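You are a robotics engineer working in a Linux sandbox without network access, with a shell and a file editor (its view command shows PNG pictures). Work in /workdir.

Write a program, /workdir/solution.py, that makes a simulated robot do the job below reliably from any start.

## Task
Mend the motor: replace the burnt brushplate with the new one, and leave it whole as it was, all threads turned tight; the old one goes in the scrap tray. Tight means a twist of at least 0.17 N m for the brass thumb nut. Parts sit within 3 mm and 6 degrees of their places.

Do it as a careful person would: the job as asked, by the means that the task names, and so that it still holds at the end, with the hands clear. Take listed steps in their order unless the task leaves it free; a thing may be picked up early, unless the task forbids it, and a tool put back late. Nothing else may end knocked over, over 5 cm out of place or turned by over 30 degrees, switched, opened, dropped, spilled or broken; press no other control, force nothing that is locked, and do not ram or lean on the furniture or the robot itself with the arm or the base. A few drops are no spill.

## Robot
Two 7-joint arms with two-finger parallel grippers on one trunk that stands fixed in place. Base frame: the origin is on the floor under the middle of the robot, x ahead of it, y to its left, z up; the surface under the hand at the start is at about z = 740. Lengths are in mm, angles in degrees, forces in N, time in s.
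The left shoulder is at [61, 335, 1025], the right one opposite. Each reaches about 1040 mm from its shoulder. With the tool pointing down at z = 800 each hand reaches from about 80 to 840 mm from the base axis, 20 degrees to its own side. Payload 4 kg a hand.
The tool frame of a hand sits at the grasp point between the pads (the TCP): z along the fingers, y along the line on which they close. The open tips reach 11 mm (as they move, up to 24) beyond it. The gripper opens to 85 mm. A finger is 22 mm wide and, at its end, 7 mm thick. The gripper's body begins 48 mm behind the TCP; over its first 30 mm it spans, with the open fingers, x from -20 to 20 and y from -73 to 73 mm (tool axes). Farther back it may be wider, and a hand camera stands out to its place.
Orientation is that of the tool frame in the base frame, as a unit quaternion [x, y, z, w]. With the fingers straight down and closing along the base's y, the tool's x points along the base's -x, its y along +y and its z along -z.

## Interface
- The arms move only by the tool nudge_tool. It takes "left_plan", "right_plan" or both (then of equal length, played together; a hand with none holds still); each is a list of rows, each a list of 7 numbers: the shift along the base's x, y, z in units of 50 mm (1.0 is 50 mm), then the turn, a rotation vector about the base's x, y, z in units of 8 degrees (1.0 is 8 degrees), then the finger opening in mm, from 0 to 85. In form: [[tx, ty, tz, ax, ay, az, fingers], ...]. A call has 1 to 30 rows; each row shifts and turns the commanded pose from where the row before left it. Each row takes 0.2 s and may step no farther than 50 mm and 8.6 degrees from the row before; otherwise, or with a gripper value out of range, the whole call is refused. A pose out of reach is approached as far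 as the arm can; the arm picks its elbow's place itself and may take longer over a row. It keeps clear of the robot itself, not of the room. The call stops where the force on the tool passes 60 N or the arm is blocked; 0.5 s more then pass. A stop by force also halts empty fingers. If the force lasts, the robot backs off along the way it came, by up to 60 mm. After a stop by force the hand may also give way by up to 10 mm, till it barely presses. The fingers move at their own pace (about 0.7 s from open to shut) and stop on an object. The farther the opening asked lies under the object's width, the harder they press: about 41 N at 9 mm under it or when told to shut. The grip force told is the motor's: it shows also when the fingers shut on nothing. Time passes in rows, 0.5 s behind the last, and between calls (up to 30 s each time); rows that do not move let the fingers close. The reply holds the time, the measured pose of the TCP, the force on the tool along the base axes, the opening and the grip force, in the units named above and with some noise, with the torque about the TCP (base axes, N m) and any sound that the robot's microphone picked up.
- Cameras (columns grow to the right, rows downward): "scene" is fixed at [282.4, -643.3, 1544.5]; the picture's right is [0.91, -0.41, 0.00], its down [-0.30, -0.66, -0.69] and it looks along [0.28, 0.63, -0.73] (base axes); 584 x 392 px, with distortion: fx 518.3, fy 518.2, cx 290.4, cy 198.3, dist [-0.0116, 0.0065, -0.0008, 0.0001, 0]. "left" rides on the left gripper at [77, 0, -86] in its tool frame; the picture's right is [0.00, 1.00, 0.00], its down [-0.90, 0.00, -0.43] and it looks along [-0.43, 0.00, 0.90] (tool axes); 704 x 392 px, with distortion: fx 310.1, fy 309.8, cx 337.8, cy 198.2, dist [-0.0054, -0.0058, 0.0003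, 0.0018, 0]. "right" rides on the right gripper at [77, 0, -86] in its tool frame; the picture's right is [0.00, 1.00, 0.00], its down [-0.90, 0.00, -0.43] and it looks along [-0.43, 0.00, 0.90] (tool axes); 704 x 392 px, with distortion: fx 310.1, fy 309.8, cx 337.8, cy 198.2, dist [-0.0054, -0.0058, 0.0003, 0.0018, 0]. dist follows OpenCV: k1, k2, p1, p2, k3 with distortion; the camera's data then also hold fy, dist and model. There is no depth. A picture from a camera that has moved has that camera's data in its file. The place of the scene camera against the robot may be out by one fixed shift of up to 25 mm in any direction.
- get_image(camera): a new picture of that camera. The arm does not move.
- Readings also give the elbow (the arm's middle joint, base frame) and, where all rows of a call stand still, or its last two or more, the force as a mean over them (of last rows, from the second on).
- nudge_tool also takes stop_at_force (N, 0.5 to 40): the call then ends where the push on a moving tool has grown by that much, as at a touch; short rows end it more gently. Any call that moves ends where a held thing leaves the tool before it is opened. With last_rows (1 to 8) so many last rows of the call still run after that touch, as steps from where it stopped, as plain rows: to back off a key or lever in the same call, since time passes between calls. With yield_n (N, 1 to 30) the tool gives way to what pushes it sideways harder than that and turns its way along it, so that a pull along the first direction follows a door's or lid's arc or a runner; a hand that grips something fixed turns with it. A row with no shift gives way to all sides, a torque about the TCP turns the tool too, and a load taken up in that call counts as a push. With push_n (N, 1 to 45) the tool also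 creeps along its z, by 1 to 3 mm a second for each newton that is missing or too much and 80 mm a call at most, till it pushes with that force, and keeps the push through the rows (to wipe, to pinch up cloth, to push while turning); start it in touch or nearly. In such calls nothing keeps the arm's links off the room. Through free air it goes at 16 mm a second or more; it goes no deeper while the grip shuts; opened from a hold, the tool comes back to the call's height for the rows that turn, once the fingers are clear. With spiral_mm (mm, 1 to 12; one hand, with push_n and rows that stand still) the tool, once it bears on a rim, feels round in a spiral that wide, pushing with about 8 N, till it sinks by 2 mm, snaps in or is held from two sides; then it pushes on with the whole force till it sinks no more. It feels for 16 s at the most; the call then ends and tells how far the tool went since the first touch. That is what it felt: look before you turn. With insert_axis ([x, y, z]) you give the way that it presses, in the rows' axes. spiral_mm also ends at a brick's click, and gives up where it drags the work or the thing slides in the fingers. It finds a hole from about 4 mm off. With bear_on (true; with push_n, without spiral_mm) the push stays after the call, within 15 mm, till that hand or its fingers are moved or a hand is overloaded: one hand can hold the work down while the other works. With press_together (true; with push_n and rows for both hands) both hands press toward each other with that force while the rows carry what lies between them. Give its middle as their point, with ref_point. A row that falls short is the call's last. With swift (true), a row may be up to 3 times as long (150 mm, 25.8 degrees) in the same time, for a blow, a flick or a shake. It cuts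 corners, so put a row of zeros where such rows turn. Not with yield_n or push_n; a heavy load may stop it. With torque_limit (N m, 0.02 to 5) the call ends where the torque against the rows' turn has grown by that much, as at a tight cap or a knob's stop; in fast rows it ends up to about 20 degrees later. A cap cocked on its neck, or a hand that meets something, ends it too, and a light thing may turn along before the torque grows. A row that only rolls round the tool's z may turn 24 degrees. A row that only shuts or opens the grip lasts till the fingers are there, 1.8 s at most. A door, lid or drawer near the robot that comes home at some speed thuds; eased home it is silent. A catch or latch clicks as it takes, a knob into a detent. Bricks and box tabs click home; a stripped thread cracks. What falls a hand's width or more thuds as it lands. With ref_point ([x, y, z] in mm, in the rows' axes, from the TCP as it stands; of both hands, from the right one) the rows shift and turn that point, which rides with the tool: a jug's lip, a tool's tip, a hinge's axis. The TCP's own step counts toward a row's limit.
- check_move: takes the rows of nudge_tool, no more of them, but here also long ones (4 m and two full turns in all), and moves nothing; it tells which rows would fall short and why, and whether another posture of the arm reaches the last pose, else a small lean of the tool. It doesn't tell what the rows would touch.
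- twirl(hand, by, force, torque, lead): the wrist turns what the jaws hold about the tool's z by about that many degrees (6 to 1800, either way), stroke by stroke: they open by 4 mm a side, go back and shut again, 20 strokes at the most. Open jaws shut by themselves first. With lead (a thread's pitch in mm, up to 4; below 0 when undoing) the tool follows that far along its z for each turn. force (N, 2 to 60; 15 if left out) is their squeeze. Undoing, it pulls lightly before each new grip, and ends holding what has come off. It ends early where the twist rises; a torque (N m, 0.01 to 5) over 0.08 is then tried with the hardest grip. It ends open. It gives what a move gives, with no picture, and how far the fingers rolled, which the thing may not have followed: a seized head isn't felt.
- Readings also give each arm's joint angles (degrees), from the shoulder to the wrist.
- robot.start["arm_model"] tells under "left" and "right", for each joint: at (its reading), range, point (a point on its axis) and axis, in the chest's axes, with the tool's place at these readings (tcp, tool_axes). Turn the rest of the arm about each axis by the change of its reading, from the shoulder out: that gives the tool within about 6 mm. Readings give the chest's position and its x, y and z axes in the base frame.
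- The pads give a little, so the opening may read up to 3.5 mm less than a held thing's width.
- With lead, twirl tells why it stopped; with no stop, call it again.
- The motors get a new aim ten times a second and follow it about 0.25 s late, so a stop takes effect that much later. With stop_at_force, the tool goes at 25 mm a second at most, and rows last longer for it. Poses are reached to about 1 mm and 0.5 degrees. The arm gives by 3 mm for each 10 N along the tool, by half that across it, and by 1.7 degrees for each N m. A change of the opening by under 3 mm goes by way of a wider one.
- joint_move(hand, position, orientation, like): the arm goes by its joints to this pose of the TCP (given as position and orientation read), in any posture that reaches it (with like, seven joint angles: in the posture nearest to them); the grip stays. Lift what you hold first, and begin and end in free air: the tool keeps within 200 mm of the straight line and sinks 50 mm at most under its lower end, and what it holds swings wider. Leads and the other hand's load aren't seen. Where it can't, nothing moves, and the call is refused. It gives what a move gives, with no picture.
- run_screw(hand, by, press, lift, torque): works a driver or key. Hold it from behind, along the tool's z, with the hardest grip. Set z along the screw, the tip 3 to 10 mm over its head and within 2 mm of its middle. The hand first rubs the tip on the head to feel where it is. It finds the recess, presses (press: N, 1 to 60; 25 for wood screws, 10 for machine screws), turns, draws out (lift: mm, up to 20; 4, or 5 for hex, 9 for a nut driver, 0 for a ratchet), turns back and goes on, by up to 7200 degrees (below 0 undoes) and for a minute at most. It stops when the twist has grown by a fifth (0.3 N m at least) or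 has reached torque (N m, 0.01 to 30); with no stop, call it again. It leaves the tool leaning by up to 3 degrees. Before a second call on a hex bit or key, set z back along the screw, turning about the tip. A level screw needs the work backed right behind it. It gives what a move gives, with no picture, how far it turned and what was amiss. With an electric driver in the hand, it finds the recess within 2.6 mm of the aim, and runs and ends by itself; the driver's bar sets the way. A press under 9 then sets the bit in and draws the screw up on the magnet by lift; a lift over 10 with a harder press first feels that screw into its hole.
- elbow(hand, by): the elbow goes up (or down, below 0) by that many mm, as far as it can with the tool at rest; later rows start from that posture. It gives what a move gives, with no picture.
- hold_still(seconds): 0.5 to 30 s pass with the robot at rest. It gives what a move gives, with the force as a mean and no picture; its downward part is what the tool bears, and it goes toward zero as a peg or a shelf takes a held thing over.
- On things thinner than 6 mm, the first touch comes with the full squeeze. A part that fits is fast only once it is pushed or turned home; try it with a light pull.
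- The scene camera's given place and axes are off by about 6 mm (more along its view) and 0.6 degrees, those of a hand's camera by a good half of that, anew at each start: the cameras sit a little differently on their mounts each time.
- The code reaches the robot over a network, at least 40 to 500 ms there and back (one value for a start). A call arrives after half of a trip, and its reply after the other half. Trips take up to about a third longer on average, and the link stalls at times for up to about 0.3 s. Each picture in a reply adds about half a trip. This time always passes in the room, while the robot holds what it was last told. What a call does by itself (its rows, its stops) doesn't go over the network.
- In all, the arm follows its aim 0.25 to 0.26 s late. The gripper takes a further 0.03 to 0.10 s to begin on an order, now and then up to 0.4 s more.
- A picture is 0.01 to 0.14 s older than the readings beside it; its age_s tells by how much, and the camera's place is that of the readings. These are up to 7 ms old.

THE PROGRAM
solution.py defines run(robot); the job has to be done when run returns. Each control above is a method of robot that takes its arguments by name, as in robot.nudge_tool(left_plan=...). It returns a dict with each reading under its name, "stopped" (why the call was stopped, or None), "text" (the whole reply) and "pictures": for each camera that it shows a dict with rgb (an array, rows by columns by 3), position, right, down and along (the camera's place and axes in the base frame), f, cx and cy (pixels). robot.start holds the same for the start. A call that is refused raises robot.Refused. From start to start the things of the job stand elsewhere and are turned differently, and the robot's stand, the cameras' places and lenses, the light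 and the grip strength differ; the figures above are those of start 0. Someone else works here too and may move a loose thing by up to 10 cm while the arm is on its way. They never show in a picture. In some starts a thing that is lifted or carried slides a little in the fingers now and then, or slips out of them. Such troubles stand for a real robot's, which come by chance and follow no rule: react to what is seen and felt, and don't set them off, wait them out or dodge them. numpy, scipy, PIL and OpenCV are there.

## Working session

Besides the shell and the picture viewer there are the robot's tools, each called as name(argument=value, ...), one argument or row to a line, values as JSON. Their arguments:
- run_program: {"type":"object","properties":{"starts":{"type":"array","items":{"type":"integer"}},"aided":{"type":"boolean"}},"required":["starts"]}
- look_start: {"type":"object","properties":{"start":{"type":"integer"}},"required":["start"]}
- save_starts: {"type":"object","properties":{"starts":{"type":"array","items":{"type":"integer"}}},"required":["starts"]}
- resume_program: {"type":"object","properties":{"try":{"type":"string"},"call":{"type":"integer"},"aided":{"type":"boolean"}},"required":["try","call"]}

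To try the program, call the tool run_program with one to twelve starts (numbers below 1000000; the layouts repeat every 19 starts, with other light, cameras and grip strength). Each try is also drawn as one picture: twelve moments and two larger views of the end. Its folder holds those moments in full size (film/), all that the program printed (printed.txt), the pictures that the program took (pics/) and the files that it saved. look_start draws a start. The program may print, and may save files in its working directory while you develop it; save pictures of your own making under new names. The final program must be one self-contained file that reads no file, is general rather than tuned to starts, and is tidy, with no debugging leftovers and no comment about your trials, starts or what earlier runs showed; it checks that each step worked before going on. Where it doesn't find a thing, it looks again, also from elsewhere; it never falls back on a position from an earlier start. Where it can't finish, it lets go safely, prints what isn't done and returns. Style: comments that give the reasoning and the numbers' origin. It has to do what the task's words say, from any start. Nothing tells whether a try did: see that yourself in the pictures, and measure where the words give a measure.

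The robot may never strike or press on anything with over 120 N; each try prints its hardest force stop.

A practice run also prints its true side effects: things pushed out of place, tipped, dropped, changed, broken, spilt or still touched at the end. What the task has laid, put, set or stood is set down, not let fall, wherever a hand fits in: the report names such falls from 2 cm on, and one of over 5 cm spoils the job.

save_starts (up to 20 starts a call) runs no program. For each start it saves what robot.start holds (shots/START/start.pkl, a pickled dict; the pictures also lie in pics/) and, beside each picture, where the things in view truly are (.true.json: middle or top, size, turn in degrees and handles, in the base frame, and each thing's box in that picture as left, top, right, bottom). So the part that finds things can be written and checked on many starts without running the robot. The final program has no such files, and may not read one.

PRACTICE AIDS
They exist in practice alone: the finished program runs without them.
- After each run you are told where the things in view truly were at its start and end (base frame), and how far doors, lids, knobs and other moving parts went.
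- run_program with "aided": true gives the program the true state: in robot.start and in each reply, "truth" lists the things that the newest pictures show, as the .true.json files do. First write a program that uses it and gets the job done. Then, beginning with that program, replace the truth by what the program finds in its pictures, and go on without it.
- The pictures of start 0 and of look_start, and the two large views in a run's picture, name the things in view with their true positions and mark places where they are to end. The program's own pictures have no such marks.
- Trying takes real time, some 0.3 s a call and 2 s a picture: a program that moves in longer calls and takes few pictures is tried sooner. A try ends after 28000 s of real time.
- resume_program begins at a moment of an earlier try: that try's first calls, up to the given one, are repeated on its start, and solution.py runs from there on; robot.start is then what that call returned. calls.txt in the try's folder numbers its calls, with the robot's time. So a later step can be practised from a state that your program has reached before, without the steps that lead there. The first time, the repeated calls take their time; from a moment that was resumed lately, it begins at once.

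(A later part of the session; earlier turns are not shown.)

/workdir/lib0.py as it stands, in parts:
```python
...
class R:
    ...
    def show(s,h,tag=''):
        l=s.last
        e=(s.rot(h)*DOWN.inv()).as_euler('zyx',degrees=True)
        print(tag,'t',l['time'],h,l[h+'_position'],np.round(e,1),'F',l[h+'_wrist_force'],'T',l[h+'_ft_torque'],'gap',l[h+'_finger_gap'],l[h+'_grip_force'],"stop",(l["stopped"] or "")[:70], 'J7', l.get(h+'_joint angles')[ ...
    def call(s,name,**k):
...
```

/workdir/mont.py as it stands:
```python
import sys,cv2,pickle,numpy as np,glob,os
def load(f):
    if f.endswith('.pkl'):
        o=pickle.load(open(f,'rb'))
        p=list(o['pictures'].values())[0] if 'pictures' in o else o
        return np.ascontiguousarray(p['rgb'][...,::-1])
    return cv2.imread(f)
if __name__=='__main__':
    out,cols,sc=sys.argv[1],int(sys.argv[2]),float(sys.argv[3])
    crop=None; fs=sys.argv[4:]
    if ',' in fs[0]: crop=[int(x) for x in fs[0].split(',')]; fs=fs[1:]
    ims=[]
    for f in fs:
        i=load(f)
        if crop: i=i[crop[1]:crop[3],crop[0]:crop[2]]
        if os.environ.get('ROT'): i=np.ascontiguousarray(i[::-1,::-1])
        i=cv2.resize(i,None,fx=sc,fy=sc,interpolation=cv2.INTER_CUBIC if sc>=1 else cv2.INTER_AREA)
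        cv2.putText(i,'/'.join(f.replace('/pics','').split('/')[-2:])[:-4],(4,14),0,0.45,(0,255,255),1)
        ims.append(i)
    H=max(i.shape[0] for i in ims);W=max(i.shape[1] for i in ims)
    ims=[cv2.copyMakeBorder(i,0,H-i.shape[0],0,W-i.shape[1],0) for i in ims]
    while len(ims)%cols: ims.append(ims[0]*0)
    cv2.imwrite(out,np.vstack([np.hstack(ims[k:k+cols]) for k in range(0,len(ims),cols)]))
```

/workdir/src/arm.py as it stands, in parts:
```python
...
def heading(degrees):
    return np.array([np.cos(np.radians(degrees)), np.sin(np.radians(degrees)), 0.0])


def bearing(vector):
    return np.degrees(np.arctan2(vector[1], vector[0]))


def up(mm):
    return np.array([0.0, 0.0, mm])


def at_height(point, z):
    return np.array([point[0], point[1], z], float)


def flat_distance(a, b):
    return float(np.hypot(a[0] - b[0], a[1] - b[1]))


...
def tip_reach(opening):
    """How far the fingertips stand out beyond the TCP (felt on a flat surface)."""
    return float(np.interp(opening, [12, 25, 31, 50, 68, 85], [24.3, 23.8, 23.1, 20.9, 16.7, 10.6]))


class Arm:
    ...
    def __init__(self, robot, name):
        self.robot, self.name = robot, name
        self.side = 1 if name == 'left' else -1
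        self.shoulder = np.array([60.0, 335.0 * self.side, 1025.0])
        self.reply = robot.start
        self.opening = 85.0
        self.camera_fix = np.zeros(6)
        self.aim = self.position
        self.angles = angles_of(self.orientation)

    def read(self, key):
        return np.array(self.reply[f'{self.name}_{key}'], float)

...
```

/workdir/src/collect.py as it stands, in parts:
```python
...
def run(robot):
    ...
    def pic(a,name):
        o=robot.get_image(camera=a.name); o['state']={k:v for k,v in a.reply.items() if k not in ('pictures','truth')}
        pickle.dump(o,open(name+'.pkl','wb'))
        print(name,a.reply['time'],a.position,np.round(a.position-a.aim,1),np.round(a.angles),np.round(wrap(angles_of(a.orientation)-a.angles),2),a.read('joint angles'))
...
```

run_program(
  starts=[1,2,4,8,9,10],
  aided=true,
)

```text
start 1: the program ran to its end; ended at 42 s after 31 calls; force stops 0; side effects: none; picture: runs/013_start1/film.png
truly, at the start (base frame, mm): new brushplate middle [534.0, 190.0, 747.0], turned -143.0 degrees; motor end cover middle [585.0, 0.0, 831.0], turned -90.0 degrees; brass thumb nut middle [585.0, 38.0, 850.0], turned -90.0 degrees; brass thumb nut middle [585.0, -38.0, 850.0], turned -90.0 degrees; scrap tray top [563.0, -226.0, 744.0], turned -90.0 degrees; scrap tray middle [563.0, -226.0, 752.0], turned -90.0 degrees; white loom lead middle [574.0, -476.0, 744.0]; white loom plug middle [719.0, -410.0, 748.0], turned -90.0 degrees; red loom lead middle [620.0, -511.0, 744.0]
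truly, at the end (base frame, mm): new brushplate middle [534.0, 190.0, 747.0], turned -143.0 degrees; motor end cover middle [585.0, 0.0, 831.0], turned -90.0 degrees; brass thumb nut middle [585.0, 38.0, 850.0], turned -90.0 degrees; scrap tray top [563.0, -226.0, 744.0], turned -90.0 degrees; motor leaflet middle [849.0, 10.0, 873.0], turned -90.0 degrees; white loom lead middle [574.0, -476.0, 744.0]; red loom lead middle [620.0, -511.0, 744.0]; scrap tray middle [563.0, -226.0, 752.0], turned -90.0 degrees; blue loom lead middle [615.0, -554.0, 744.0]
m0 10.5 [ 5.855e+02 -1.000e-01  9.615e+02] [ 0.5 -0.1  1.4] [0. 0. 0.] [0. 0. 0.] [ 20.8  50.4 -30.9  49.2  23.4  85.1 136.2]
m1 14.0 [ 5.849e+02 -1.000e-01  9.053e+02] [-0.1 -0.1  0.3] [0. 0. 0.] [0. 0. 0.] [ 19.9  52.5 -30.3  56.   24.3  76.9 134.5]
m2 17.2 [585.2  -1.3 905.6] [ 0.2 -1.2  0.5] [90.  0.  0.] [0.16 0.08 0.24] [ 27.4  50.  -11.3  55.8   8.8  75.1  52.8]
None 2.900000000000002
m3 20.1 [5.860e+02 4.000e-01 9.048e+02] [ 1.   0.5 -0.3] [180.   0.   0.] [-0.23 -0.11 -0.  ] [ 53.7  56.8  56.8  58.2 -44.7  84.2  -7.9]
None 3.3999999999999986
m4 23.5 [ 5.847e+02 -3.000e-01  9.048e+02] [-0.3 -0.2 -0.3] [270.   0.   0.] [ 0.16 -0.   -0.16] [ 57.1  62.   71.5  58.3 -56.9  90.6 -93.4]
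None 4.5
m5 28.0 [ 5.861e+02 -7.000e-01  9.044e+02] [ 1.1 -0.6 -0.7] [22.  0.  0.] [-0.35 -0.02 -0.11] [ 11.   61.7 -62.5  55.3  51.4  86.1  99.9]
touch True [ 5.854e+02 -3.000e-01  8.748e+02] [5.84975850e+02 8.04988571e-03 8.74798128e+02] [-0.1  0.2  0.9]
[ 5.854e+02 -5.000e-01  8.749e+02] [ 0.3 -0.7  0.5]
p0 40.6 [533.3 190.4 906. ] [-0.6  0.4  0.9] [0. 0. 0.] [0.11 0.11 0.11] [-19.8  53.7 -72.6  87.7  52.1  77.5 122.1]
p1 42.0 [533.9 188.6 859.7] [-0.1 -1.3 -0.3] [0. 0. 0.] [0.11 0.   0.11] [-18.8  56.9 -69.3  90.8  55.4  72.4 119.7]

start 2: the program ran to its end; ended at 39 s after 27 calls; force stops 0; side effects: none; picture: runs/013_start2/film.png
truly, at the start (base frame, mm): new brushplate middle [591.0, 251.0, 747.0], turned 69.0 degrees; motor end cover middle [635.0, 50.0, 831.0], turned -90.0 degrees; brass thumb nut middle [635.0, 88.0, 850.0], turned -90.0 degrees; brass thumb nut middle [635.0, 12.0, 850.0], turned -90.0 degrees; scrap tray top [624.0, -188.0, 744.0], turned -89.0 degrees; scrap tray middle [624.0, -188.0, 752.0], turned -89.0 degrees; white loom lead middle [623.0, -426.0, 744.0]; white loom plug middle [769.0, -360.0, 748.0], turned -90.0 degrees
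truly, at the end (base frame, mm): new brushplate middle [591.0, 251.0, 747.0], turned 69.0 degrees; motor end cover middle [635.0, 50.0, 831.0], turned -90.0 degrees; brass thumb nut middle [635.0, 88.0, 850.0], turned -90.0 degrees; scrap tray top [624.0, -188.0, 744.0], turned -89.0 degrees; white loom lead middle [623.0, -426.0, 744.0]; motor leaflet middle [931.0, 36.0, 873.0], turned -96.0 degrees; red loom lead middle [670.0, -462.0, 744.0]; blue loom lead middle [664.0, -504.0, 744.0]
m0 7.2 [635.6  49.7 959.1] [ 0.5 -0.3 -0.8] [0. 0. 0.] [0. 0. 0.] [ 17.7  53.1 -25.9  42.3  20.5  87.6 145.2]
m1 10.0 [634.2  49.7 903.7] [-0.7 -0.3 -1.2] [0. 0. 0.] [0. 0. 0.] [ 16.6  54.6 -25.7  50.   21.1  79.1 143.6]
m2 13.4 [636.   50.3 905.4] [0.9 0.3 0.4] [90.  0.  0.] [0. 0. 0.] [22.8 52.8 -8.  49.6  6.6 78.  61. ]
None 2.5
m3 15.9 [636.   50.  904.8] [ 0.9 -0.  -0.2] [180.   0.   0.] [-0.    0.11  0.11] [ 45.6  60.1  59.3  51.4 -48.4  88.1  -3.3]
None 2.799999999999999
m4 18.7 [635.6  50.  904.9] [ 0.5 -0.  -0.1] [270.   0.   0.] [ 0.16  0.16 -0.  ] [ 48.3  64.3  72.9  51.8 -59.8  93.4 -89.7]
None 5.100000000000001
m5 23.8 [635.7  51.3 904.1] [ 0.6  1.3 -0.9] [22.  0.  0.] [-0.01  0.09 -0.13] [  8.7  60.9 -53.5  49.3  44.9  85.4 111.1]
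touch True [635.3  50.5 874.9] [635.03670361  50.04485997 874.90435689] [0.7 1.2 0.2]
[635.3  50.4 875. ] [-1.1  0.3  0.8]
p0 36.7 [589.5 251.7 906.6] [-1.4  0.6  1.4] [0. 0. 0.] [0.11 0.   0.  ] [-21.4  52.3 -62.1  78.3  46.1  76.3 138.3]
p1 38.3 [590.1 251.5 860.9] [-0.8  0.4  0.8] [0. 0. 0.] [ 0.11 -0.11  0.11] [-21.   55.3 -59.6  81.5  48.7  71.  136.3]

start 4: the program ran to its end; ended at 35 s after 26 calls; force stops 0; side effects: none; picture: runs/013_start4/film.png
truly, at the start (base frame, mm): new brushplate middle [607.0, 261.0, 747.0], turned 163.0 degrees; motor end cover middle [635.0, 100.0, 831.0], turned -90.0 degrees; brass thumb nut middle [635.0, 138.0, 850.0], turned -90.0 degrees; brass thumb nut middle [635.0, 62.0, 850.0], turned -90.0 degrees; scrap tray top [719.0, -152.0, 744.0], turned -111.0 degrees; scrap tray middle [719.0, -152.0, 752.0], turned -111.0 degrees; white loom lead middle [624.0, -376.0, 744.0]
truly, at the end (base frame, mm): new brushplate middle [607.0, 261.0, 747.0], turned 163.0 degrees; motor end cover middle [635.0, 100.0, 831.0], turned -90.0 degrees; brass thumb nut middle [635.0, 138.0, 850.0], turned -90.0 degrees; brass thumb nut middle [635.0, 62.0, 850.0], turned -90.0 degrees; scrap tray top [719.0, -152.0, 744.0], turned -111.0 degrees; motor leaflet middle [958.0, 200.0, 873.0], turned -89.0 degrees; white loom lead middle [624.0, -376.0, 744.0]; blue loom lead middle [665.0, -454.0, 744.0]; red loom lead middle [670.0, -411.0, 744.0]; scrap tray middle [719.0, -152.0, 752.0], turned -111.0 degrees
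m0 7.3 [635.3 100.4 958.8] [ 0.3  0.4 -1.1] [0. 0. 0.] [ 0.11  0.11 -0.  ] [  4.2  55.4 -52.7  49.7  40.9  89.2 138.4]
m1 8.4 [635.7 100.6 905.6] [0.6 0.5 0.5] [0. 0. 0.] [0.11 0.   0.11] [  3.   57.8 -51.4  55.7  41.9  82.2 136.2]
m2 12.0 [635.2  99.7 905.5] [ 0.2 -0.3  0.5] [90.  0.  0.] [0.16 0.16 0.32] [  8.3  53.4 -34.2  55.6  27.4  78.1  53.3]
None 1.8000000000000007
m3 13.8 [635.2  99.1 904.6] [ 0.2 -0.9 -0.4] [180.   0.   0.] [0.   0.   0.23] [ 35.   51.   32.1  57.9 -25.3  77.1  -7.5]
None 2.1999999999999993
m4 16.0 [635.1  99.2 905. ] [ 0.1 -0.8 -0. ] [270.   0.   0.] [-0.    0.08  0.24] [ 44.9  58.1  61.6  58.8 -48.6  85.7 -85.9]
None 5.0
m5 21.0 [634.1  99.6 905.4] [-0.9 -0.4  0.4] [22.  0.  0.] [-0.01 -0.02 -0.11] [  0.7  60.9 -61.1  56.   50.   85.4 110.1]
touch True [635.2  99.3 874.9] [634.95947765 100.01620894 874.89690361] [ 0.1 -0.4  1.4]
[635.2  99.2 875. ] [-0.1 -0.1 -0.5]
p0 33.5 [608.1 261.1 905.4] [1.  0.1 0.4] [0. 0. 0.] [-0.11  0.11 -0.34] [-22.8  57.  -68.1  74.4  51.9  80.8 138.1]
p1 34.5 [606.6 260.1 859.4] [-0.4 -0.8 -0.5] [0. 0. 0.] [-0.11  0.11 -0.23] [-22.7  59.9 -65.6  78.1  54.2  75.6 135.9]

start 8: the program ran to its end; ended at 33 s after 24 calls; force stops 0; side effects: none; picture: runs/013_start8/film.png
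truly, at the start (base frame, mm): new brushplate middle [537.0, 55.0, 747.0], turned 58.0 degrees; motor end cover middle [685.0, -50.0, 831.0], turned -90.0 degrees; brass thumb nut middle [685.0, -12.0, 850.0], turned -90.0 degrees; brass thumb nut middle [685.0, -88.0, 850.0], turned -90.0 degrees; scrap tray top [664.0, -315.0, 744.0], turned -106.0 degrees; scrap tray middle [664.0, -315.0, 752.0], turned -106.0 degrees
truly, at the end (base frame, mm): new brushplate middle [537.0, 55.0, 747.0], turned 58.0 degrees; motor end cover middle [685.0, -50.0, 831.0], turned -90.0 degrees; brass thumb nut middle [685.0, -12.0, 850.0], turned -90.0 degrees; scrap tray top [664.0, -315.0, 744.0], turned -106.0 degrees; motor leaflet middle [947.0, -3.0, 873.0], turned -85.0 degrees; scrap tray middle [664.0, -315.0, 752.0], turned -106.0 degrees
m0 6.8 [683.6 -50.4 959.6] [-0.3  0.1 -0.4] [0. 0. 0.] [ 0.   -0.11  0.  ] [ 18.8  66.  -46.3  17.   42.4 101.9 148.7]
m1 8.0 [685.2 -50.  904.5] [ 0.2  0.  -0.5] [0. 0. 0.] [0. 0. 0.] [ 15.2  66.6 -46.2  28.8  41.6  92.5 144.5]
m2 11.1 [685.6 -50.7 905.5] [ 0.5 -0.6  0.5] [-90.   0.   0.] [-0.32  0.08  0.08] [ 16.7  65.  -36.5  28.8  32.7  91.   56.4]
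None 2.200000000000001
m3 13.3 [685.4 -50.3 906.1] [ 0.3 -0.2  1.1] [-180.    0.    0.] [-0.34  0.   -0.11] [ 29.6  62.1  24.5  30.4 -21.6  89.8 -17.8]
None 2.3999999999999986
m4 15.7 [685.6 -50.5 905.3] [ 0.5 -0.4  0.2] [-270.    0.    0.] [-0.32  0.16  0.  ] [  33.2   63.6   41.4   31.1  -36.5   91.9 -103.5]
None 4.900000000000002
m5 20.6 [685.2 -50.8 905.2] [ 0.1 -0.7  0.2] [-22.   0.   0.] [0.13 0.2  0.16] [ 15.2  65.7 -43.4  29.8  38.8  91.3 122.5]
touch True [685.4 -50.3 874.9] [685.         -49.99189708 874.89963816] [-0.7 -0.6  0.9]
[685.3 -50.1 874.9] [-0.3  0.6  0. ]
p0 31.1 [537.6  54.5 906.3] [ 0.5 -0.4  1.2] [0. 0. 0.] [0.   0.11 0.  ] [ 20.6  55.5 -46.9  57.9  37.8  79.8 120.3]
p1 32.5 [537.3  54.1 861.1] [ 0.3 -0.8  1. ] [0. 0. 0.] [-0.11  0.11  0.  ] [ 19.8  58.4 -47.2  61.8  40.5  74.7 118.1]

start 9: the program ran to its end; ended at 43 s after 37 calls; force stops 0; side effects: none; picture: runs/013_start9/film.png
truly, at the start (base frame, mm): new brushplate middle [692.0, 136.0, 747.0], turned 91.0 degrees; motor end cover middle [635.0, 0.0, 831.0], turned -90.0 degrees; brass thumb nut middle [635.0, 38.0, 850.0], turned -90.0 degrees; brass thumb nut middle [635.0, -38.0, 850.0], turned -90.0 degrees; scrap tray top [638.0, -198.0, 744.0], turned -104.0 degrees; scrap tray middle [638.0, -198.0, 752.0], turned -104.0 degrees
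truly, at the end (base frame, mm): new brushplate middle [692.0, 136.0, 747.0], turned 91.0 degrees; motor end cover middle [635.0, 0.0, 831.0], turned -90.0 degrees; brass thumb nut middle [635.0, 38.0, 850.0], turned -90.0 degrees; brass thumb nut middle [635.0, -38.0, 850.0], turned -90.0 degrees; scrap tray top [638.0, -198.0, 744.0], turned -104.0 degrees; motor leaflet middle [944.0, 59.0, 873.0], turned -87.0 degrees; scrap tray middle [638.0, -198.0, 752.0], turned -104.0 degrees; white loom lead middle [624.0, -476.0, 744.0]; red loom lead middle [670.0, -511.0, 744.0]; blue loom lead middle [665.0, -554.0, 744.0]
m0 9.4 [ 6.367e+02 -2.000e-01  9.599e+02] [ 1.5 -0.2 -0.1] [0. 0. 0.] [0. 0. 0.] [ 23.7  58.3 -26.1  30.9  22.   93.4 143.2]
m1 11.7 [636.   -1.4 905.2] [ 0.9 -1.3  0.2] [0. 0. 0.] [0. 0. 0.] [ 22.3  59.2 -26.   39.6  22.3  84.4 141.3]
m2 17.5 [635.3   1.1 906. ] [0.3 1.  0.9] [90.  0.  0.] [ 0.16 -0.16  0.  ] [ 26.4  57.  -10.6  40.8   9.   82.6  56.6]
None 2.1000000000000014
m3 19.6 [ 6.353e+02 -3.000e-01  9.057e+02] [ 0.3 -0.4  0.6] [180.   0.   0.] [-0.11  0.11  0.11] [ 45.2  61.9  54.5  42.2 -46.   90.3 -12. ]
None 2.3999999999999986
m4 22.0 [ 6.361e+02 -1.000e-01  9.052e+02] [ 1.1 -0.2  0.1] [270.   0.   0.] [-0.    0.08  0.24] [ 47.6  64.7  66.2  42.9 -56.   93.4 -99.1]
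None 4.5
m5 26.5 [6.357e+02 7.000e-01 9.054e+02] [0.7 0.6 0.3] [22.  0.  0.] [-0.24  0.36  0.05] [ 16.8  63.  -49.1  40.1  42.7  88.2 111.7]
touch True [6.357e+02 6.000e-01 8.749e+02] [ 6.34995971e+02 -1.61171711e-02  8.74898149e+02] [ 0.3 -0.2  0.3]
[6.357e+02 5.000e-01 8.749e+02] [ 0.  -0.1  0.4]
p0 41.0 [692.4 136.1 905.5] [0.4 0.1 0.5] [0. 0. 0.] [ 0.   -0.34  0.  ] [  3.7  63.5 -50.8  39.9  43.8  89.1 146.5]
p1 43.1 [692.8 136.5 858.5] [ 0.7  0.4 -1.4] [0. 0. 0.] [-0.   -0.34 -0.11] [  2.1  66.3 -51.7  44.5  46.1  83.8 144.3]

start 10: the program crashed; ended at 14 s after 12 calls; force stops 0; side effects: none; picture: runs/013_start10/film.png
truly, at the start (base frame, mm): new brushplate middle [616.0, 258.0, 747.0], turned 59.0 degrees; motor end cover middle [535.0, 100.0, 831.0], turned -90.0 degrees; brass thumb nut middle [535.0, 138.0, 850.0], turned -90.0 degrees; brass thumb nut middle [535.0, 62.0, 850.0], turned -90.0 degrees; scrap tray top [589.0, -69.0, 744.0], turned -86.0 degrees
truly, at the end (base frame, mm): new brushplate middle [616.0, 258.0, 747.0], turned 59.0 degrees; motor end cover middle [535.0, 100.0, 831.0], turned -90.0 degrees; brass thumb nut middle [535.0, 138.0, 850.0], turned -90.0 degrees; brass thumb nut middle [535.0, 62.0, 850.0], turned -90.0 degrees; scrap tray top [589.0, -69.0, 744.0], turned -86.0 degrees; scrap tray middle [589.0, -69.0, 752.0], turned -86.0 degrees; motor leaflet middle [844.0, 95.0, 873.0], turned -98.0 degrees; white loom lead middle [523.0, -376.0, 744.0]; blue loom lead middle [564.0, -454.0, 744.0]; red loom lead middle [570.0, -412.0, 744.0]; blue loom plug middle [604.0, -532.0, 748.0], turned 180.0 degrees; red loom plug middle [668.0, -467.0, 748.0], turned 180.0 degrees;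 white loom plug middle [669.0, -310.0, 748.0], turned -90.0 degrees
m0 5.8 [535.8  99.  959.4] [ 0.7 -0.9 -0.5] [0. 0. 0.] [ 0.   -0.11  0.34] [  58.3   45.    64.4   77.4  -39.8   81.7 -175.6]
m1 6.8 [535.4  99.8 904. ] [ 0.4 -0.2 -0.9] [0. 0. 0.] [0. 0. 0.] [  57.9   48.1   61.8   83.   -42.9   74.6 -172.7]
Traceback (most recent call last):
  File "solution.py", line 202, in run
    if k==1: a.go(p,a.side*90)
             ~~~~^^^^^^^^^^^^^
  File "solution.py", line 175, in go
    raise Trouble(f'{self.name} arm does not reach {np.round(goal)}')
<run_path>.Trouble: left arm does not reach [535. 100. 905.]
```

```bash
cd /workdir && python3 - <<'E'
import pickle
for s in range(19):
    o=pickle.load(open(f'shots/{s}/start.pkl','rb')); print(s,o['left_joint angles'],o['right_joint angles'])
E
python3 mont.py v/a.png 4 1 170,50,520,330 runs/013_start{1,2,4,8,9}/m{1,2,3,4}.pkl; python3 mont.py v/b.png 4 1 170,70,520,320 runs/013_start{1,2,4,8,9}/p{0,1}.pkl runs/013_start10/m{0,1}.pkl
```

```text
0 [14.1, 21.0, -25.4, 70.4, 8.8, 90.5, 142.0] [-14.9, 14.5, -48.1, 78.8, 10.7, 91.4, 148.1]
1 [-4.9, 15.6, -37.0, 87.0, 9.5, 80.5, 147.3] [-15.6, 28.9, -51.2, 78.9, 22.3, 82.6, 145.1]
2 [-11.0, 6.1, -29.6, 90.4, 3.1, 84.3, 161.3] [1.4, 32.3, -37.7, 71.7, 19.3, 82.2, 142.7]
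3 [12.5, 21.1, -26.7, 76.0, 9.4, 85.1, 141.5] [29.1, 29.5, 56.5, 81.0, -24.4, 82.4, -152.9]
4 [-36.2, 27.2, -70.0, 81.5, 25.5, 88.6, 147.8] [-1.4, 21.0, -42.0, 81.2, 14.0, 83.2, 139.6]
5 [13.2, 21.1, -25.0, 79.0, 8.8, 81.8, 142.0] [-18.3, 17.9, -56.3, 81.7, 14.8, 88.2, 142.9]
6 [-20.1, 22.2, -62.1, 87.6, 19.7, 82.0, 137.1] [-34.2, 32.8, -72.4, 87.0, 31.3, 83.1, 140.7]
7 [7.9, 16.0, -25.1, 76.1, 6.7, 89.4, 147.8] [-34.7, 39.9, -78.4, 81.0, 39.0, 89.5, 139.2]
8 [7.0, 18.5, -29.1, 79.4, 8.9, 84.4, 144.3] [-24.5, 30.3, -63.2, 79.2, 26.8, 86.4, 143.0]
9 [-7.7, 9.7, -31.7, 88.0, 5.1, 83.8, 155.7] [-17.0, 17.5, -52.9, 86.7, 14.0, 82.7, 143.7]
10 [43.2, 24.2, 67.7, 86.2, -22.4, 84.5, -155.2] [37.7, 10.7, -1.0, 77.8, 0.2, 91.5, 141.4]
11 [-18.9, 20.7, -61.6, 79.8, 18.1, 89.9, 138.9] [-16.9, 15.4, -50.5, 84.1, 11.8, 86.0, 146.6]
12 [12.6, 19.4, -24.6, 74.1, 8.0, 88.1, 143.8] [-39.8, 34.3, -82.7, 83.4, 34.0, 91.3, 139.5]
13 [2.4, 15.3, -28.8, 85.2, 7.4, 81.4, 148.5] [-4.8, 15.2, -38.5, 76.9, 9.4, 91.1, 147.5]
14 [-7.2, 16.6, -43.2, 77.5, 11.3, 90.3, 145.2] [-20.5, 29.0, -54.3, 83.9, 23.6, 79.1, 145.2]
15 [1.9, 7.6, -18.5, 87.5, 2.4, 85.3, 159.5] [10.7, 20.1, -28.7, 69.6, 9.5, 92.6, 142.6]
16 [-16.9, 22.4, -61.0, 82.5, 19.5, 86.4, 136.6] [-19.2, 14.5, -52.4, 80.2, 11.5, 90.7, 147.8]
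17 [-1.5, 16.2, -35.0, 83.7, 9.3, 83.0, 146.5] [0.4, 17.8, -37.0, 74.1, 10.6, 91.5, 144.2]
18 [6.2, 14.4, -24.8, 75.3, 6.0, 91.6, 149.9] [-46.9, 22.9, -89.2, 87.2, 22.9, 92.1, 138.7]
```

View /workdir/v/a.png

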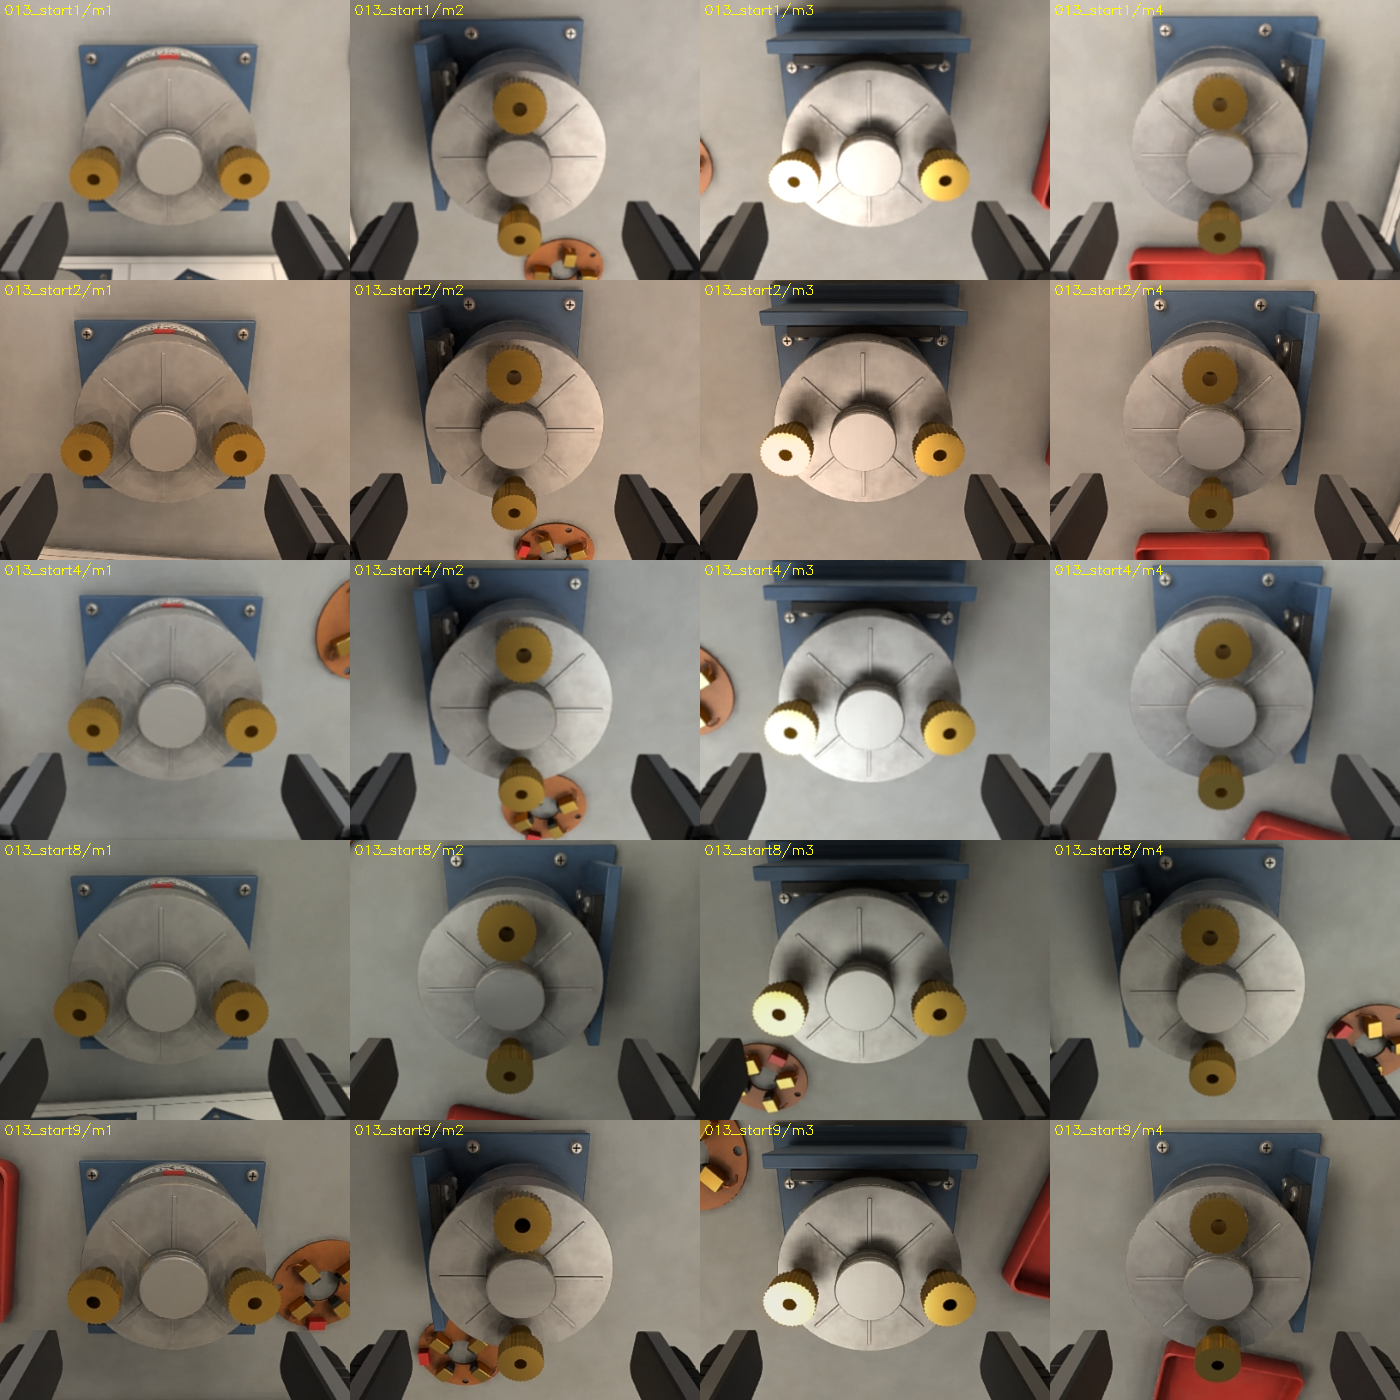

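View /workdir/v/b.png

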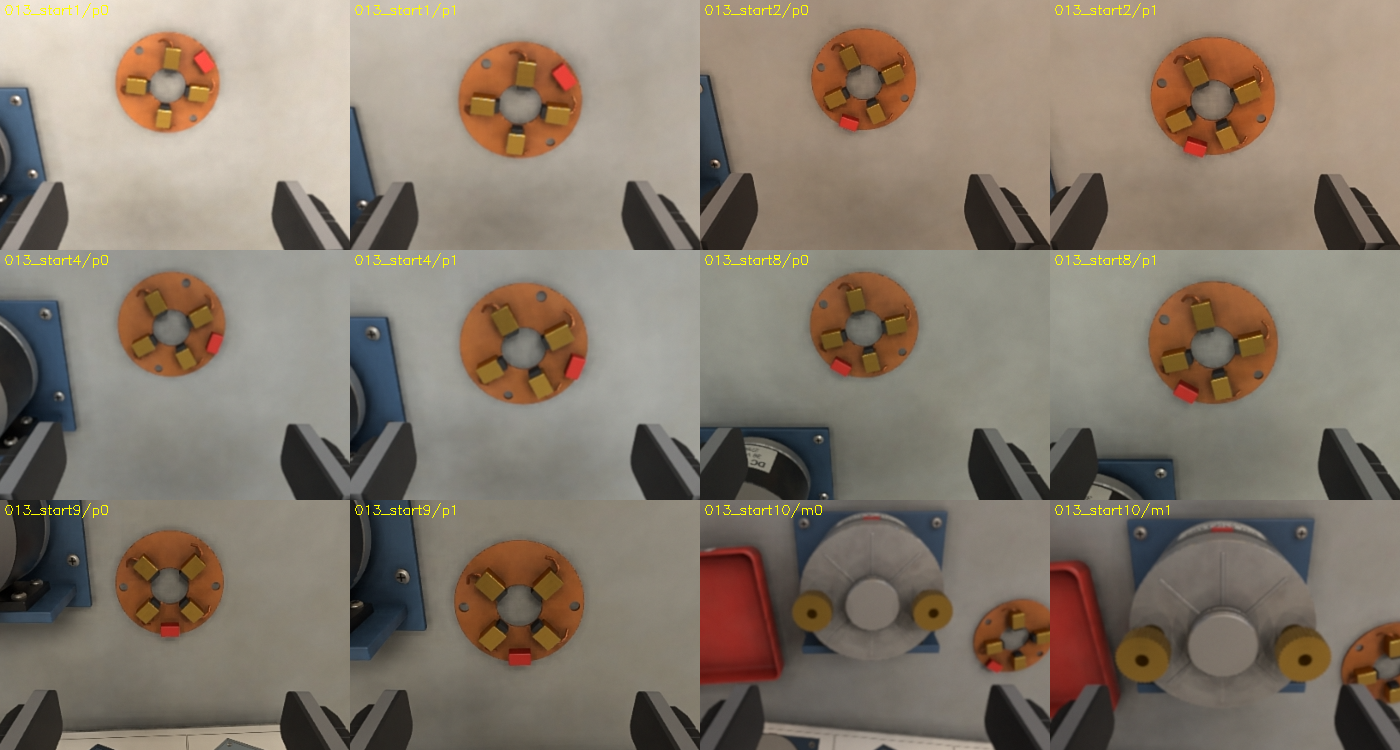

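```bash
cd /workdir && cat > src/vision.py <<'E'
# ------------------------------------------------------------------------- vision

class Pose:
    """A frame: a part's has its origin in the middle of its underside."""

    def __init__(self, origin, turn=None, yaw=0.0):
        self.origin = np.array(origin, float)
        self.turn = Rotation.from_euler('z', yaw, degrees=True) if turn is None else turn

    def __call__(self, points):
        return self.turn.apply(points) + self.origin

    def __mul__(self, other):
        return Pose(self(other.origin), self.turn * other.turn)

    def inverse(self):
        return Pose(-self.turn.inv().apply(self.origin), self.turn.inv())

    def nudged(self, step):
        """Shifted (mm) and turned about its origin (degrees), along the base's axes."""
        return Pose(self.origin + step[:3], Rotation.from_rotvec(step[3:], degrees=True) * self.turn)

    @property
    def axis(self):
        return self.turn.apply([0, 0, 1])

    @property
    def tilt(self):
        return float(np.degrees(np.arccos(np.clip(self.axis[2], -1, 1))))

    @property
    def yaw(self):
        return float(bearing(self.turn.apply([1, 0, 0])))


class Shape:
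    """A part as the edges that it shows: upright cylinders (x, y, radius, bottom, top),
    which also hide what is behind them, holes (x, y, radius, z) and straight lines."""

    def __init__(self, drums, holes=(), lines=()):
        self.drums, self.holes, self.lines = list(drums), list(holes), list(lines)
        self.radius = max(np.hypot(x, y) + r for x, y, r, _, _ in self.drums)
        self.height = max(drum[4] for drum in self.drums)

    def edges(self, eye):
        """Points and directions of the edges that an eye (in the part's frame) can see."""
        points, directions = [], []
        circles = self.holes + [(x, y, r, z) for x, y, r, *ends in self.drums for z in ends]
        for x, y, r, z in circles:
            a = np.linspace(0, 2 * np.pi, int(20 + 1.6 * r), endpoint=False)
            points.append(np.column_stack([x + r * np.cos(a), y + r * np.sin(a), z + 0 * a]))
            directions.append(np.column_stack([-np.sin(a), np.cos(a), 0 * a]))
        lines = list(self.lines)
        for x, y, r, bottom, top in self.drums:
            aside = np.degrees(np.arccos(min(1.0, r / flat_distance(eye, (x, y)))))
            for sign in (-1, 1):
                limb = r * heading(bearing(eye - [x, y, 0]) + sign * aside) + [x, y, 0]
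                lines.append((limb + up(bottom), limb + up(top)))
        for a, b in np.array(lines, float):
            count = int(np.linalg.norm(b - a) / 2.5)
            points.append(a + np.outer((np.arange(count) + 0.5) / max(count, 1), b - a))
            directions.append(np.tile((b - a) / np.linalg.norm(b - a), (count, 1)))
        points, directions = np.vstack(points), np.vstack(directions)
        seen = ~self.hides(points, eye)
        return points[seen], directions[seen]

    def hides(self, points, eye, margin=-0.3):
        """Which points have one of the cylinders between them and the eye."""
        hidden = np.zeros(len(points), bool)
        ray = eye - points
        rise = np.where(np.abs(ray[:, 2]) < 1e-6, 1e-6, ray[:, 2])
        for x, y, r, bottom, top in self.drums:
            ends = np.sort([(z - points[:, 2]) / rise for z in (bottom - margin, top + margin)], axis=0)
            first, last = np.clip(ends, 0, 1)
            out = points[:, :2] - [x, y]
            nearest = np.clip(-(out * ray[:, :2]).sum(1) / (ray[:, :2] ** 2).sum(1), first, last)
            hidden |= (last > first) & (np.hypot(*(out + nearest[:, None] * ray[:, :2]).T) < r + margin)
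        return hidden


def sample(image, pixels):
    pixels = pixels.astype(np.float32)
    return cv2.remap(image, pixels[..., 0], pixels[..., 1], cv2.INTER_LINEAR)


class View:
    """A picture with its camera. `fix` corrects the camera's given place (mm) and axes
    (degrees), both along its own axes; `gap` is the finger opening of a hand camera."""

    def __init__(self, picture, fix=np.zeros(6), gap=None):
        self.picture = picture
        self.given = np.array([picture[k] for k in ('right', 'down', 'along')], float)
        self.correct(fix)
        rgb = np.asarray(picture['rgb'], np.float32)
        # The grey table fills most of the upper half: it gives the white balance.
        upper = rgb[:len(rgb) * 3 // 5].reshape(-1, 3)
        upper = upper[upper.sum(1) >= np.percentile(upper.sum(1), 40)]
        self.colour = cv2.GaussianBlur(rgb / np.median(upper, axis=0), (0, 0), 0.7)
        self.slopes = [cv2.Sobel(self.colour, cv2.CV_32F, dx, 1 - dx, scale=1 / 8) for dx in (1, 0)]
        self.usable = np.zeros(rgb.shape[:2], np.uint8)
        self.usable[3:-3, 3:-3] = 1
        if gap is not None:
            self.blank_fingers(gap)

    def correct(self, fix):
        self.eye = self.picture['position'] + fix[:3] @ self.given
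        self.axes = Rotation.from_rotvec(fix[3:], degrees=True).as_matrix() @ self.given

    def project(self, points):
        p = self.picture
        q = (points - self.eye) @ self.axes.T
        depth = np.maximum(q[..., 2], 1.0)
        x, y = np.clip(q[..., 0] / depth, -2, 2), np.clip(q[..., 1] / depth, -2, 2)
        k1, k2, p1, p2, k3 = p.get('dist', np.zeros(5))
        r2 = x * x + y * y
        radial = 1 + r2 * (k1 + r2 * (k2 + r2 * k3))
        u = x * radial + 2 * p1 * x * y + p2 * (r2 + 2 * x * x)
        v = y * radial + 2 * p2 * x * y + p1 * (r2 + 2 * y * y)
        return np.stack([p['f'] * u + p['cx'], p.get('fy', p['f']) * v + p['cy']], axis=-1)

    def blank_fingers(self, gap):
        """Each finger is a pad (22 mm wide, 7 thick) on a linkage that widens upwards."""
        tool = np.array([[0, -0.903, -0.43], [1, 0, 0], [0, -0.43, 0.903]]).T
        tool_axes = tool @ self.given
        tcp = self.picture['position'] - np.array([77, 0, -86]) @ tool_axes
        tip, inner = tip_reach(gap), gap / 2
        pad = [(x, y, z) for x in (-11.5, 11.5) for y, z in
               ((inner, tip), (inner + 8, tip), (inner, tip - 60), (inner + 16, tip - 20), (inner + 16, tip - 60))]
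        link = [(x, y, z) for x in (-16, 16) for y, z in
                ((inner + 3, tip - 38), (inner + 27, tip - 40), (inner + 3, -60), (70, -48), (70, -70))]
        for side in (-1, 1):
            for corners in (pad, link):
                pixels = self.project(tcp + (np.array(corners) * [1, side, 1]) @ tool_axes)
                hull = cv2.convexHull(np.round(pixels).astype(np.int32))
                cv2.fillConvexPoly(self.usable, hull, 0)
                cv2.polylines(self.usable, [hull], True, 0, 5)

    def shows(self, pixels):
        return sample(self.usable, pixels.reshape(1, -1, 2))[0].reshape(pixels.shape[:-1]) > 0

    def outline(self, shape, pose, others=()):
        """A shape's visible edge points: in its own frame, as pixels, and their normals."""
        points, directions = shape.edges(pose.inverse()(self.eye))
        pixels = self.project(pose(points))
        along = self.project(pose(points + 0.1 * directions)) - pixels
        normals = along[:, ::-1] * [1, -1] / np.maximum(np.hypot(*along.T), 1e-9)[:, None]
        seen = self.shows(pixels)
        for other, place in others:
            back = place.inverse()
            seen &= ~other.hides(back(pose(points)), back(self.eye), margin=1.0)
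        return points[seen], pixels[seen], normals[seen]

    def contrast(self, pixels, normals):
        """Colour slope across an edge, in table greys per pixel."""
        sx, sy = (sample(slope, pixels) for slope in self.slopes)
        return np.sqrt(((sx * normals[..., :1] + sy * normals[..., 1:]) ** 2).mean(-1))

    def snap(self, pixels, normals, reach):
        """For each point the offset along its normal to the best edge, and its weight."""
        offsets = np.arange(-reach - 1, reach + 1.01, 0.5)
        slope = self.contrast(pixels[:, None] + offsets[:, None] * normals[:, None], normals[:, None])
        before, here, after = slope[:, :-2], slope[:, 1:-1], slope[:, 2:]
        merit = np.sqrt(here) * ((here >= before) & (here > after)) * np.exp(-(offsets[1:-1] / reach) ** 2)
        best = np.arange(len(pixels)), merit.argmax(1)
        bend = np.minimum(before[best] - 2 * here[best] + after[best], -1e-9)
        offset = offsets[1:-1][best[1]] + np.clip(0.25 * (before[best] - after[best]) / bend, -0.5, 0.5)
        return offset, (merit[best] > 0) * np.clip((here[best] - FAINT) / (CLEAR - FAINT), 0, 1)


FAINT, CLEAR = 0.006, 0.035     # colour slopes of the table's mottling and of a clear edge


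def fit(shape, pose, views, slack, others=(), fix=None, reaches=(5, 3, 2, 2)):
    """Moves a pose till the shape's edges lie on those of the views. `slack` tells how far
    it is likely to be off (x, y, z in mm, then the turns in degrees). With `fix` the camera's
    correction is fitted too. Returns the pose, the share of edge points that were found and
    the correction."""
    slack = np.array(list(slack) + ([3, 3, 3, 0.4, 0.4, 0.4] if fix is not None else []), float)
    free = slack > 0
    values = np.concatenate([np.zeros(6), [] if fix is None else fix])
    support = 0.0

    def place(unknowns):
        values[free] = unknowns
        for view in views if fix is not None else ():
            view.correct(values[6:])
        return pose.nudged(values[:6])

    def misfit(unknowns, matches):
        now = place(unknowns)
        gaps = [((view.project(now(points)) - found) * normals).sum(1) * weight
                for view, points, found, normals, weight in matches]
        return np.concatenate(gaps + [0.5 * unknowns / slack[free]])

    for reach in (*reaches, 0):
        now, matches, hits = place(values[free]), [], []
        for view in views:
            points, pixels, normals = view.outline(shape, now, others)
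            if len(points):
                offset, weight = view.snap(pixels, normals, reach or 2)
                hits.append(np.sqrt(weight) * (np.abs(offset) < 1.0))
                # Points far off their edge are likely on another one: they count less.
                weight = np.sqrt(weight / (1 + (offset / max(0.3 * reach, 0.1)) ** 2))
                matches.append((view, points, pixels + offset[:, None] * normals, normals, weight))
        if sum(map(len, hits)) < 25:
            return now, 0.0, values[6:]
        support = float(np.concatenate(hits).mean())
        if reach:
            place(least_squares(misfit, values[free], args=(matches,), method='lm', max_nfev=3 * len(values) + 6).x)
    return place(values[free]), support, values[6:]
E
cat > vlib.py <<'E'
import pickle,glob,sys
exec(''.join(open('src/'+f+'.py').read() for f in ('head','arm','vision')))
np.set_printoptions(suppress=True,precision=2,linewidth=160)
def load(f,fix=np.zeros(6)):
    o=pickle.load(open(f,'rb')); c,p=list(o['pictures'].items())[0]
    gap=o['state'][c+'_finger_gap'] if 'state' in o else None
    v=View(p,fix,gap); v.truth=o.get('truth'); v.cam=c; v.state=o.get('state'); v.name=f
    return v
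def true(v,key):
    return [t for t in v.truth if key in t['name'] and 'centre' in t]
def draw(v,items,sc=3,box=None,mask=True):
    im=cv2.resize(np.ascontiguousarray(v.picture['rgb'][...,::-1]),None,fx=sc,fy=sc,interpolation=cv2.INTER_CUBIC)
    if mask:
        cs,_=cv2.findContours(cv2.resize(v.usable,None,fx=sc,fy=sc,interpolation=0),cv2.RETR_LIST,cv2.CHAIN_APPROX_SIMPLE); cv2.drawContours(im,cs,-1,(255,128,0),1)
    allp=[]
    for sh,po in items:
        pts,px,n=v.outline(sh,po)
        if not len(px): continue
        off,w=v.snap(px,n,2); allp.append(px)
        for q,o,ww in zip(px,off,w):
            cv2.circle(im,tuple(np.round((q+.5)*sc-.5).astype(int)),1,(0,255,0) if abs(o)<1 and ww>.2 else (0,0,255),-1)
    if box:
        c=(np.vstack(allp).mean(0) if allp else np.array([352,196]))*sc
        im=cv2.getRectSubPix(im,(box,box),tuple(map(float,np.round(c))))
    cv2.putText(im,getattr(v,'name','')[-26:],(4,14),0,.45,(0,255,255),1)
    return im
def sheet(ims,cols,out='v/a.png'):
    ims=list(ims)
    while len(ims)%cols: ims.append(ims[0]*0)
    cv2.imwrite(out,np.vstack([np.hstack(ims[k:k+cols]) for k in range(0,len(ims),cols)]))
E
cat > t1.py <<'E'
exec(open('vlib.py').read())
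import time
def motor(g):
    ribs=[(r0*heading(a)+up(25),r1*heading(a)+up(25)) for a in (0,45,135,180,225,315) for r0,r1 in [(22,43)]]
    return Shape([(0,0,50.5,0,25),(0,0,18,25,39)]+[d for y in (-38,38) for d in ((0,y,12.5,39,51),(0,y,6.25,25,39))],[(0,y,2.75,51) for y in (-38,38)])
S=motor(0); ims=[]
for s in (1,2,4,8,9):
    vs=[load(f'runs/013_start{s}/m{i}.pkl') for i in range(5)]
    M=np.array(true(vs[0],'cover')[0]['centre'],float); P=Pose(at_height(M,812))
    t=time.time()
    p,sup,fix=fit(S,P,vs,[5,5,0,0,0,3],fix=np.zeros(6),reaches=(9,7,5,3,3,2,2,2))
    print(s,p.origin-P.origin,round(p.yaw,2),round(sup,2),fix,round(time.time()-t,1))
    if s in (1,8): ims+=[draw(v,[(S,p)],3,700) for v in vs[1:3]]
sheet(ims,2)
E
python3 t1.py
```

```text
1 [ 0.36 -0.21  0.  ] 0.54 0.78 [-2.13 -0.77 -8.16 -0.04 -0.57  0.19] 0.9
2 [-0.51 -0.44  0.  ] -0.32 0.8 [ 2.51  0.98 -5.7   0.54 -0.15 -0.05] 0.6
4 [-0.13  0.96  0.  ] -0.32 0.74 [-2.22  2.98 -1.35  0.14 -0.15  0.07] 0.9
8 [-1.37  2.02  0.  ] 0.2 0.64 [ 3.77 -0.69  3.07  0.66  0.08  0.13] 0.7
9 [-0.24  0.88  0.  ] -0.8 0.77 [-0.67 -3.46  0.62  0.38  0.13 -0.4 ] 0.6
```

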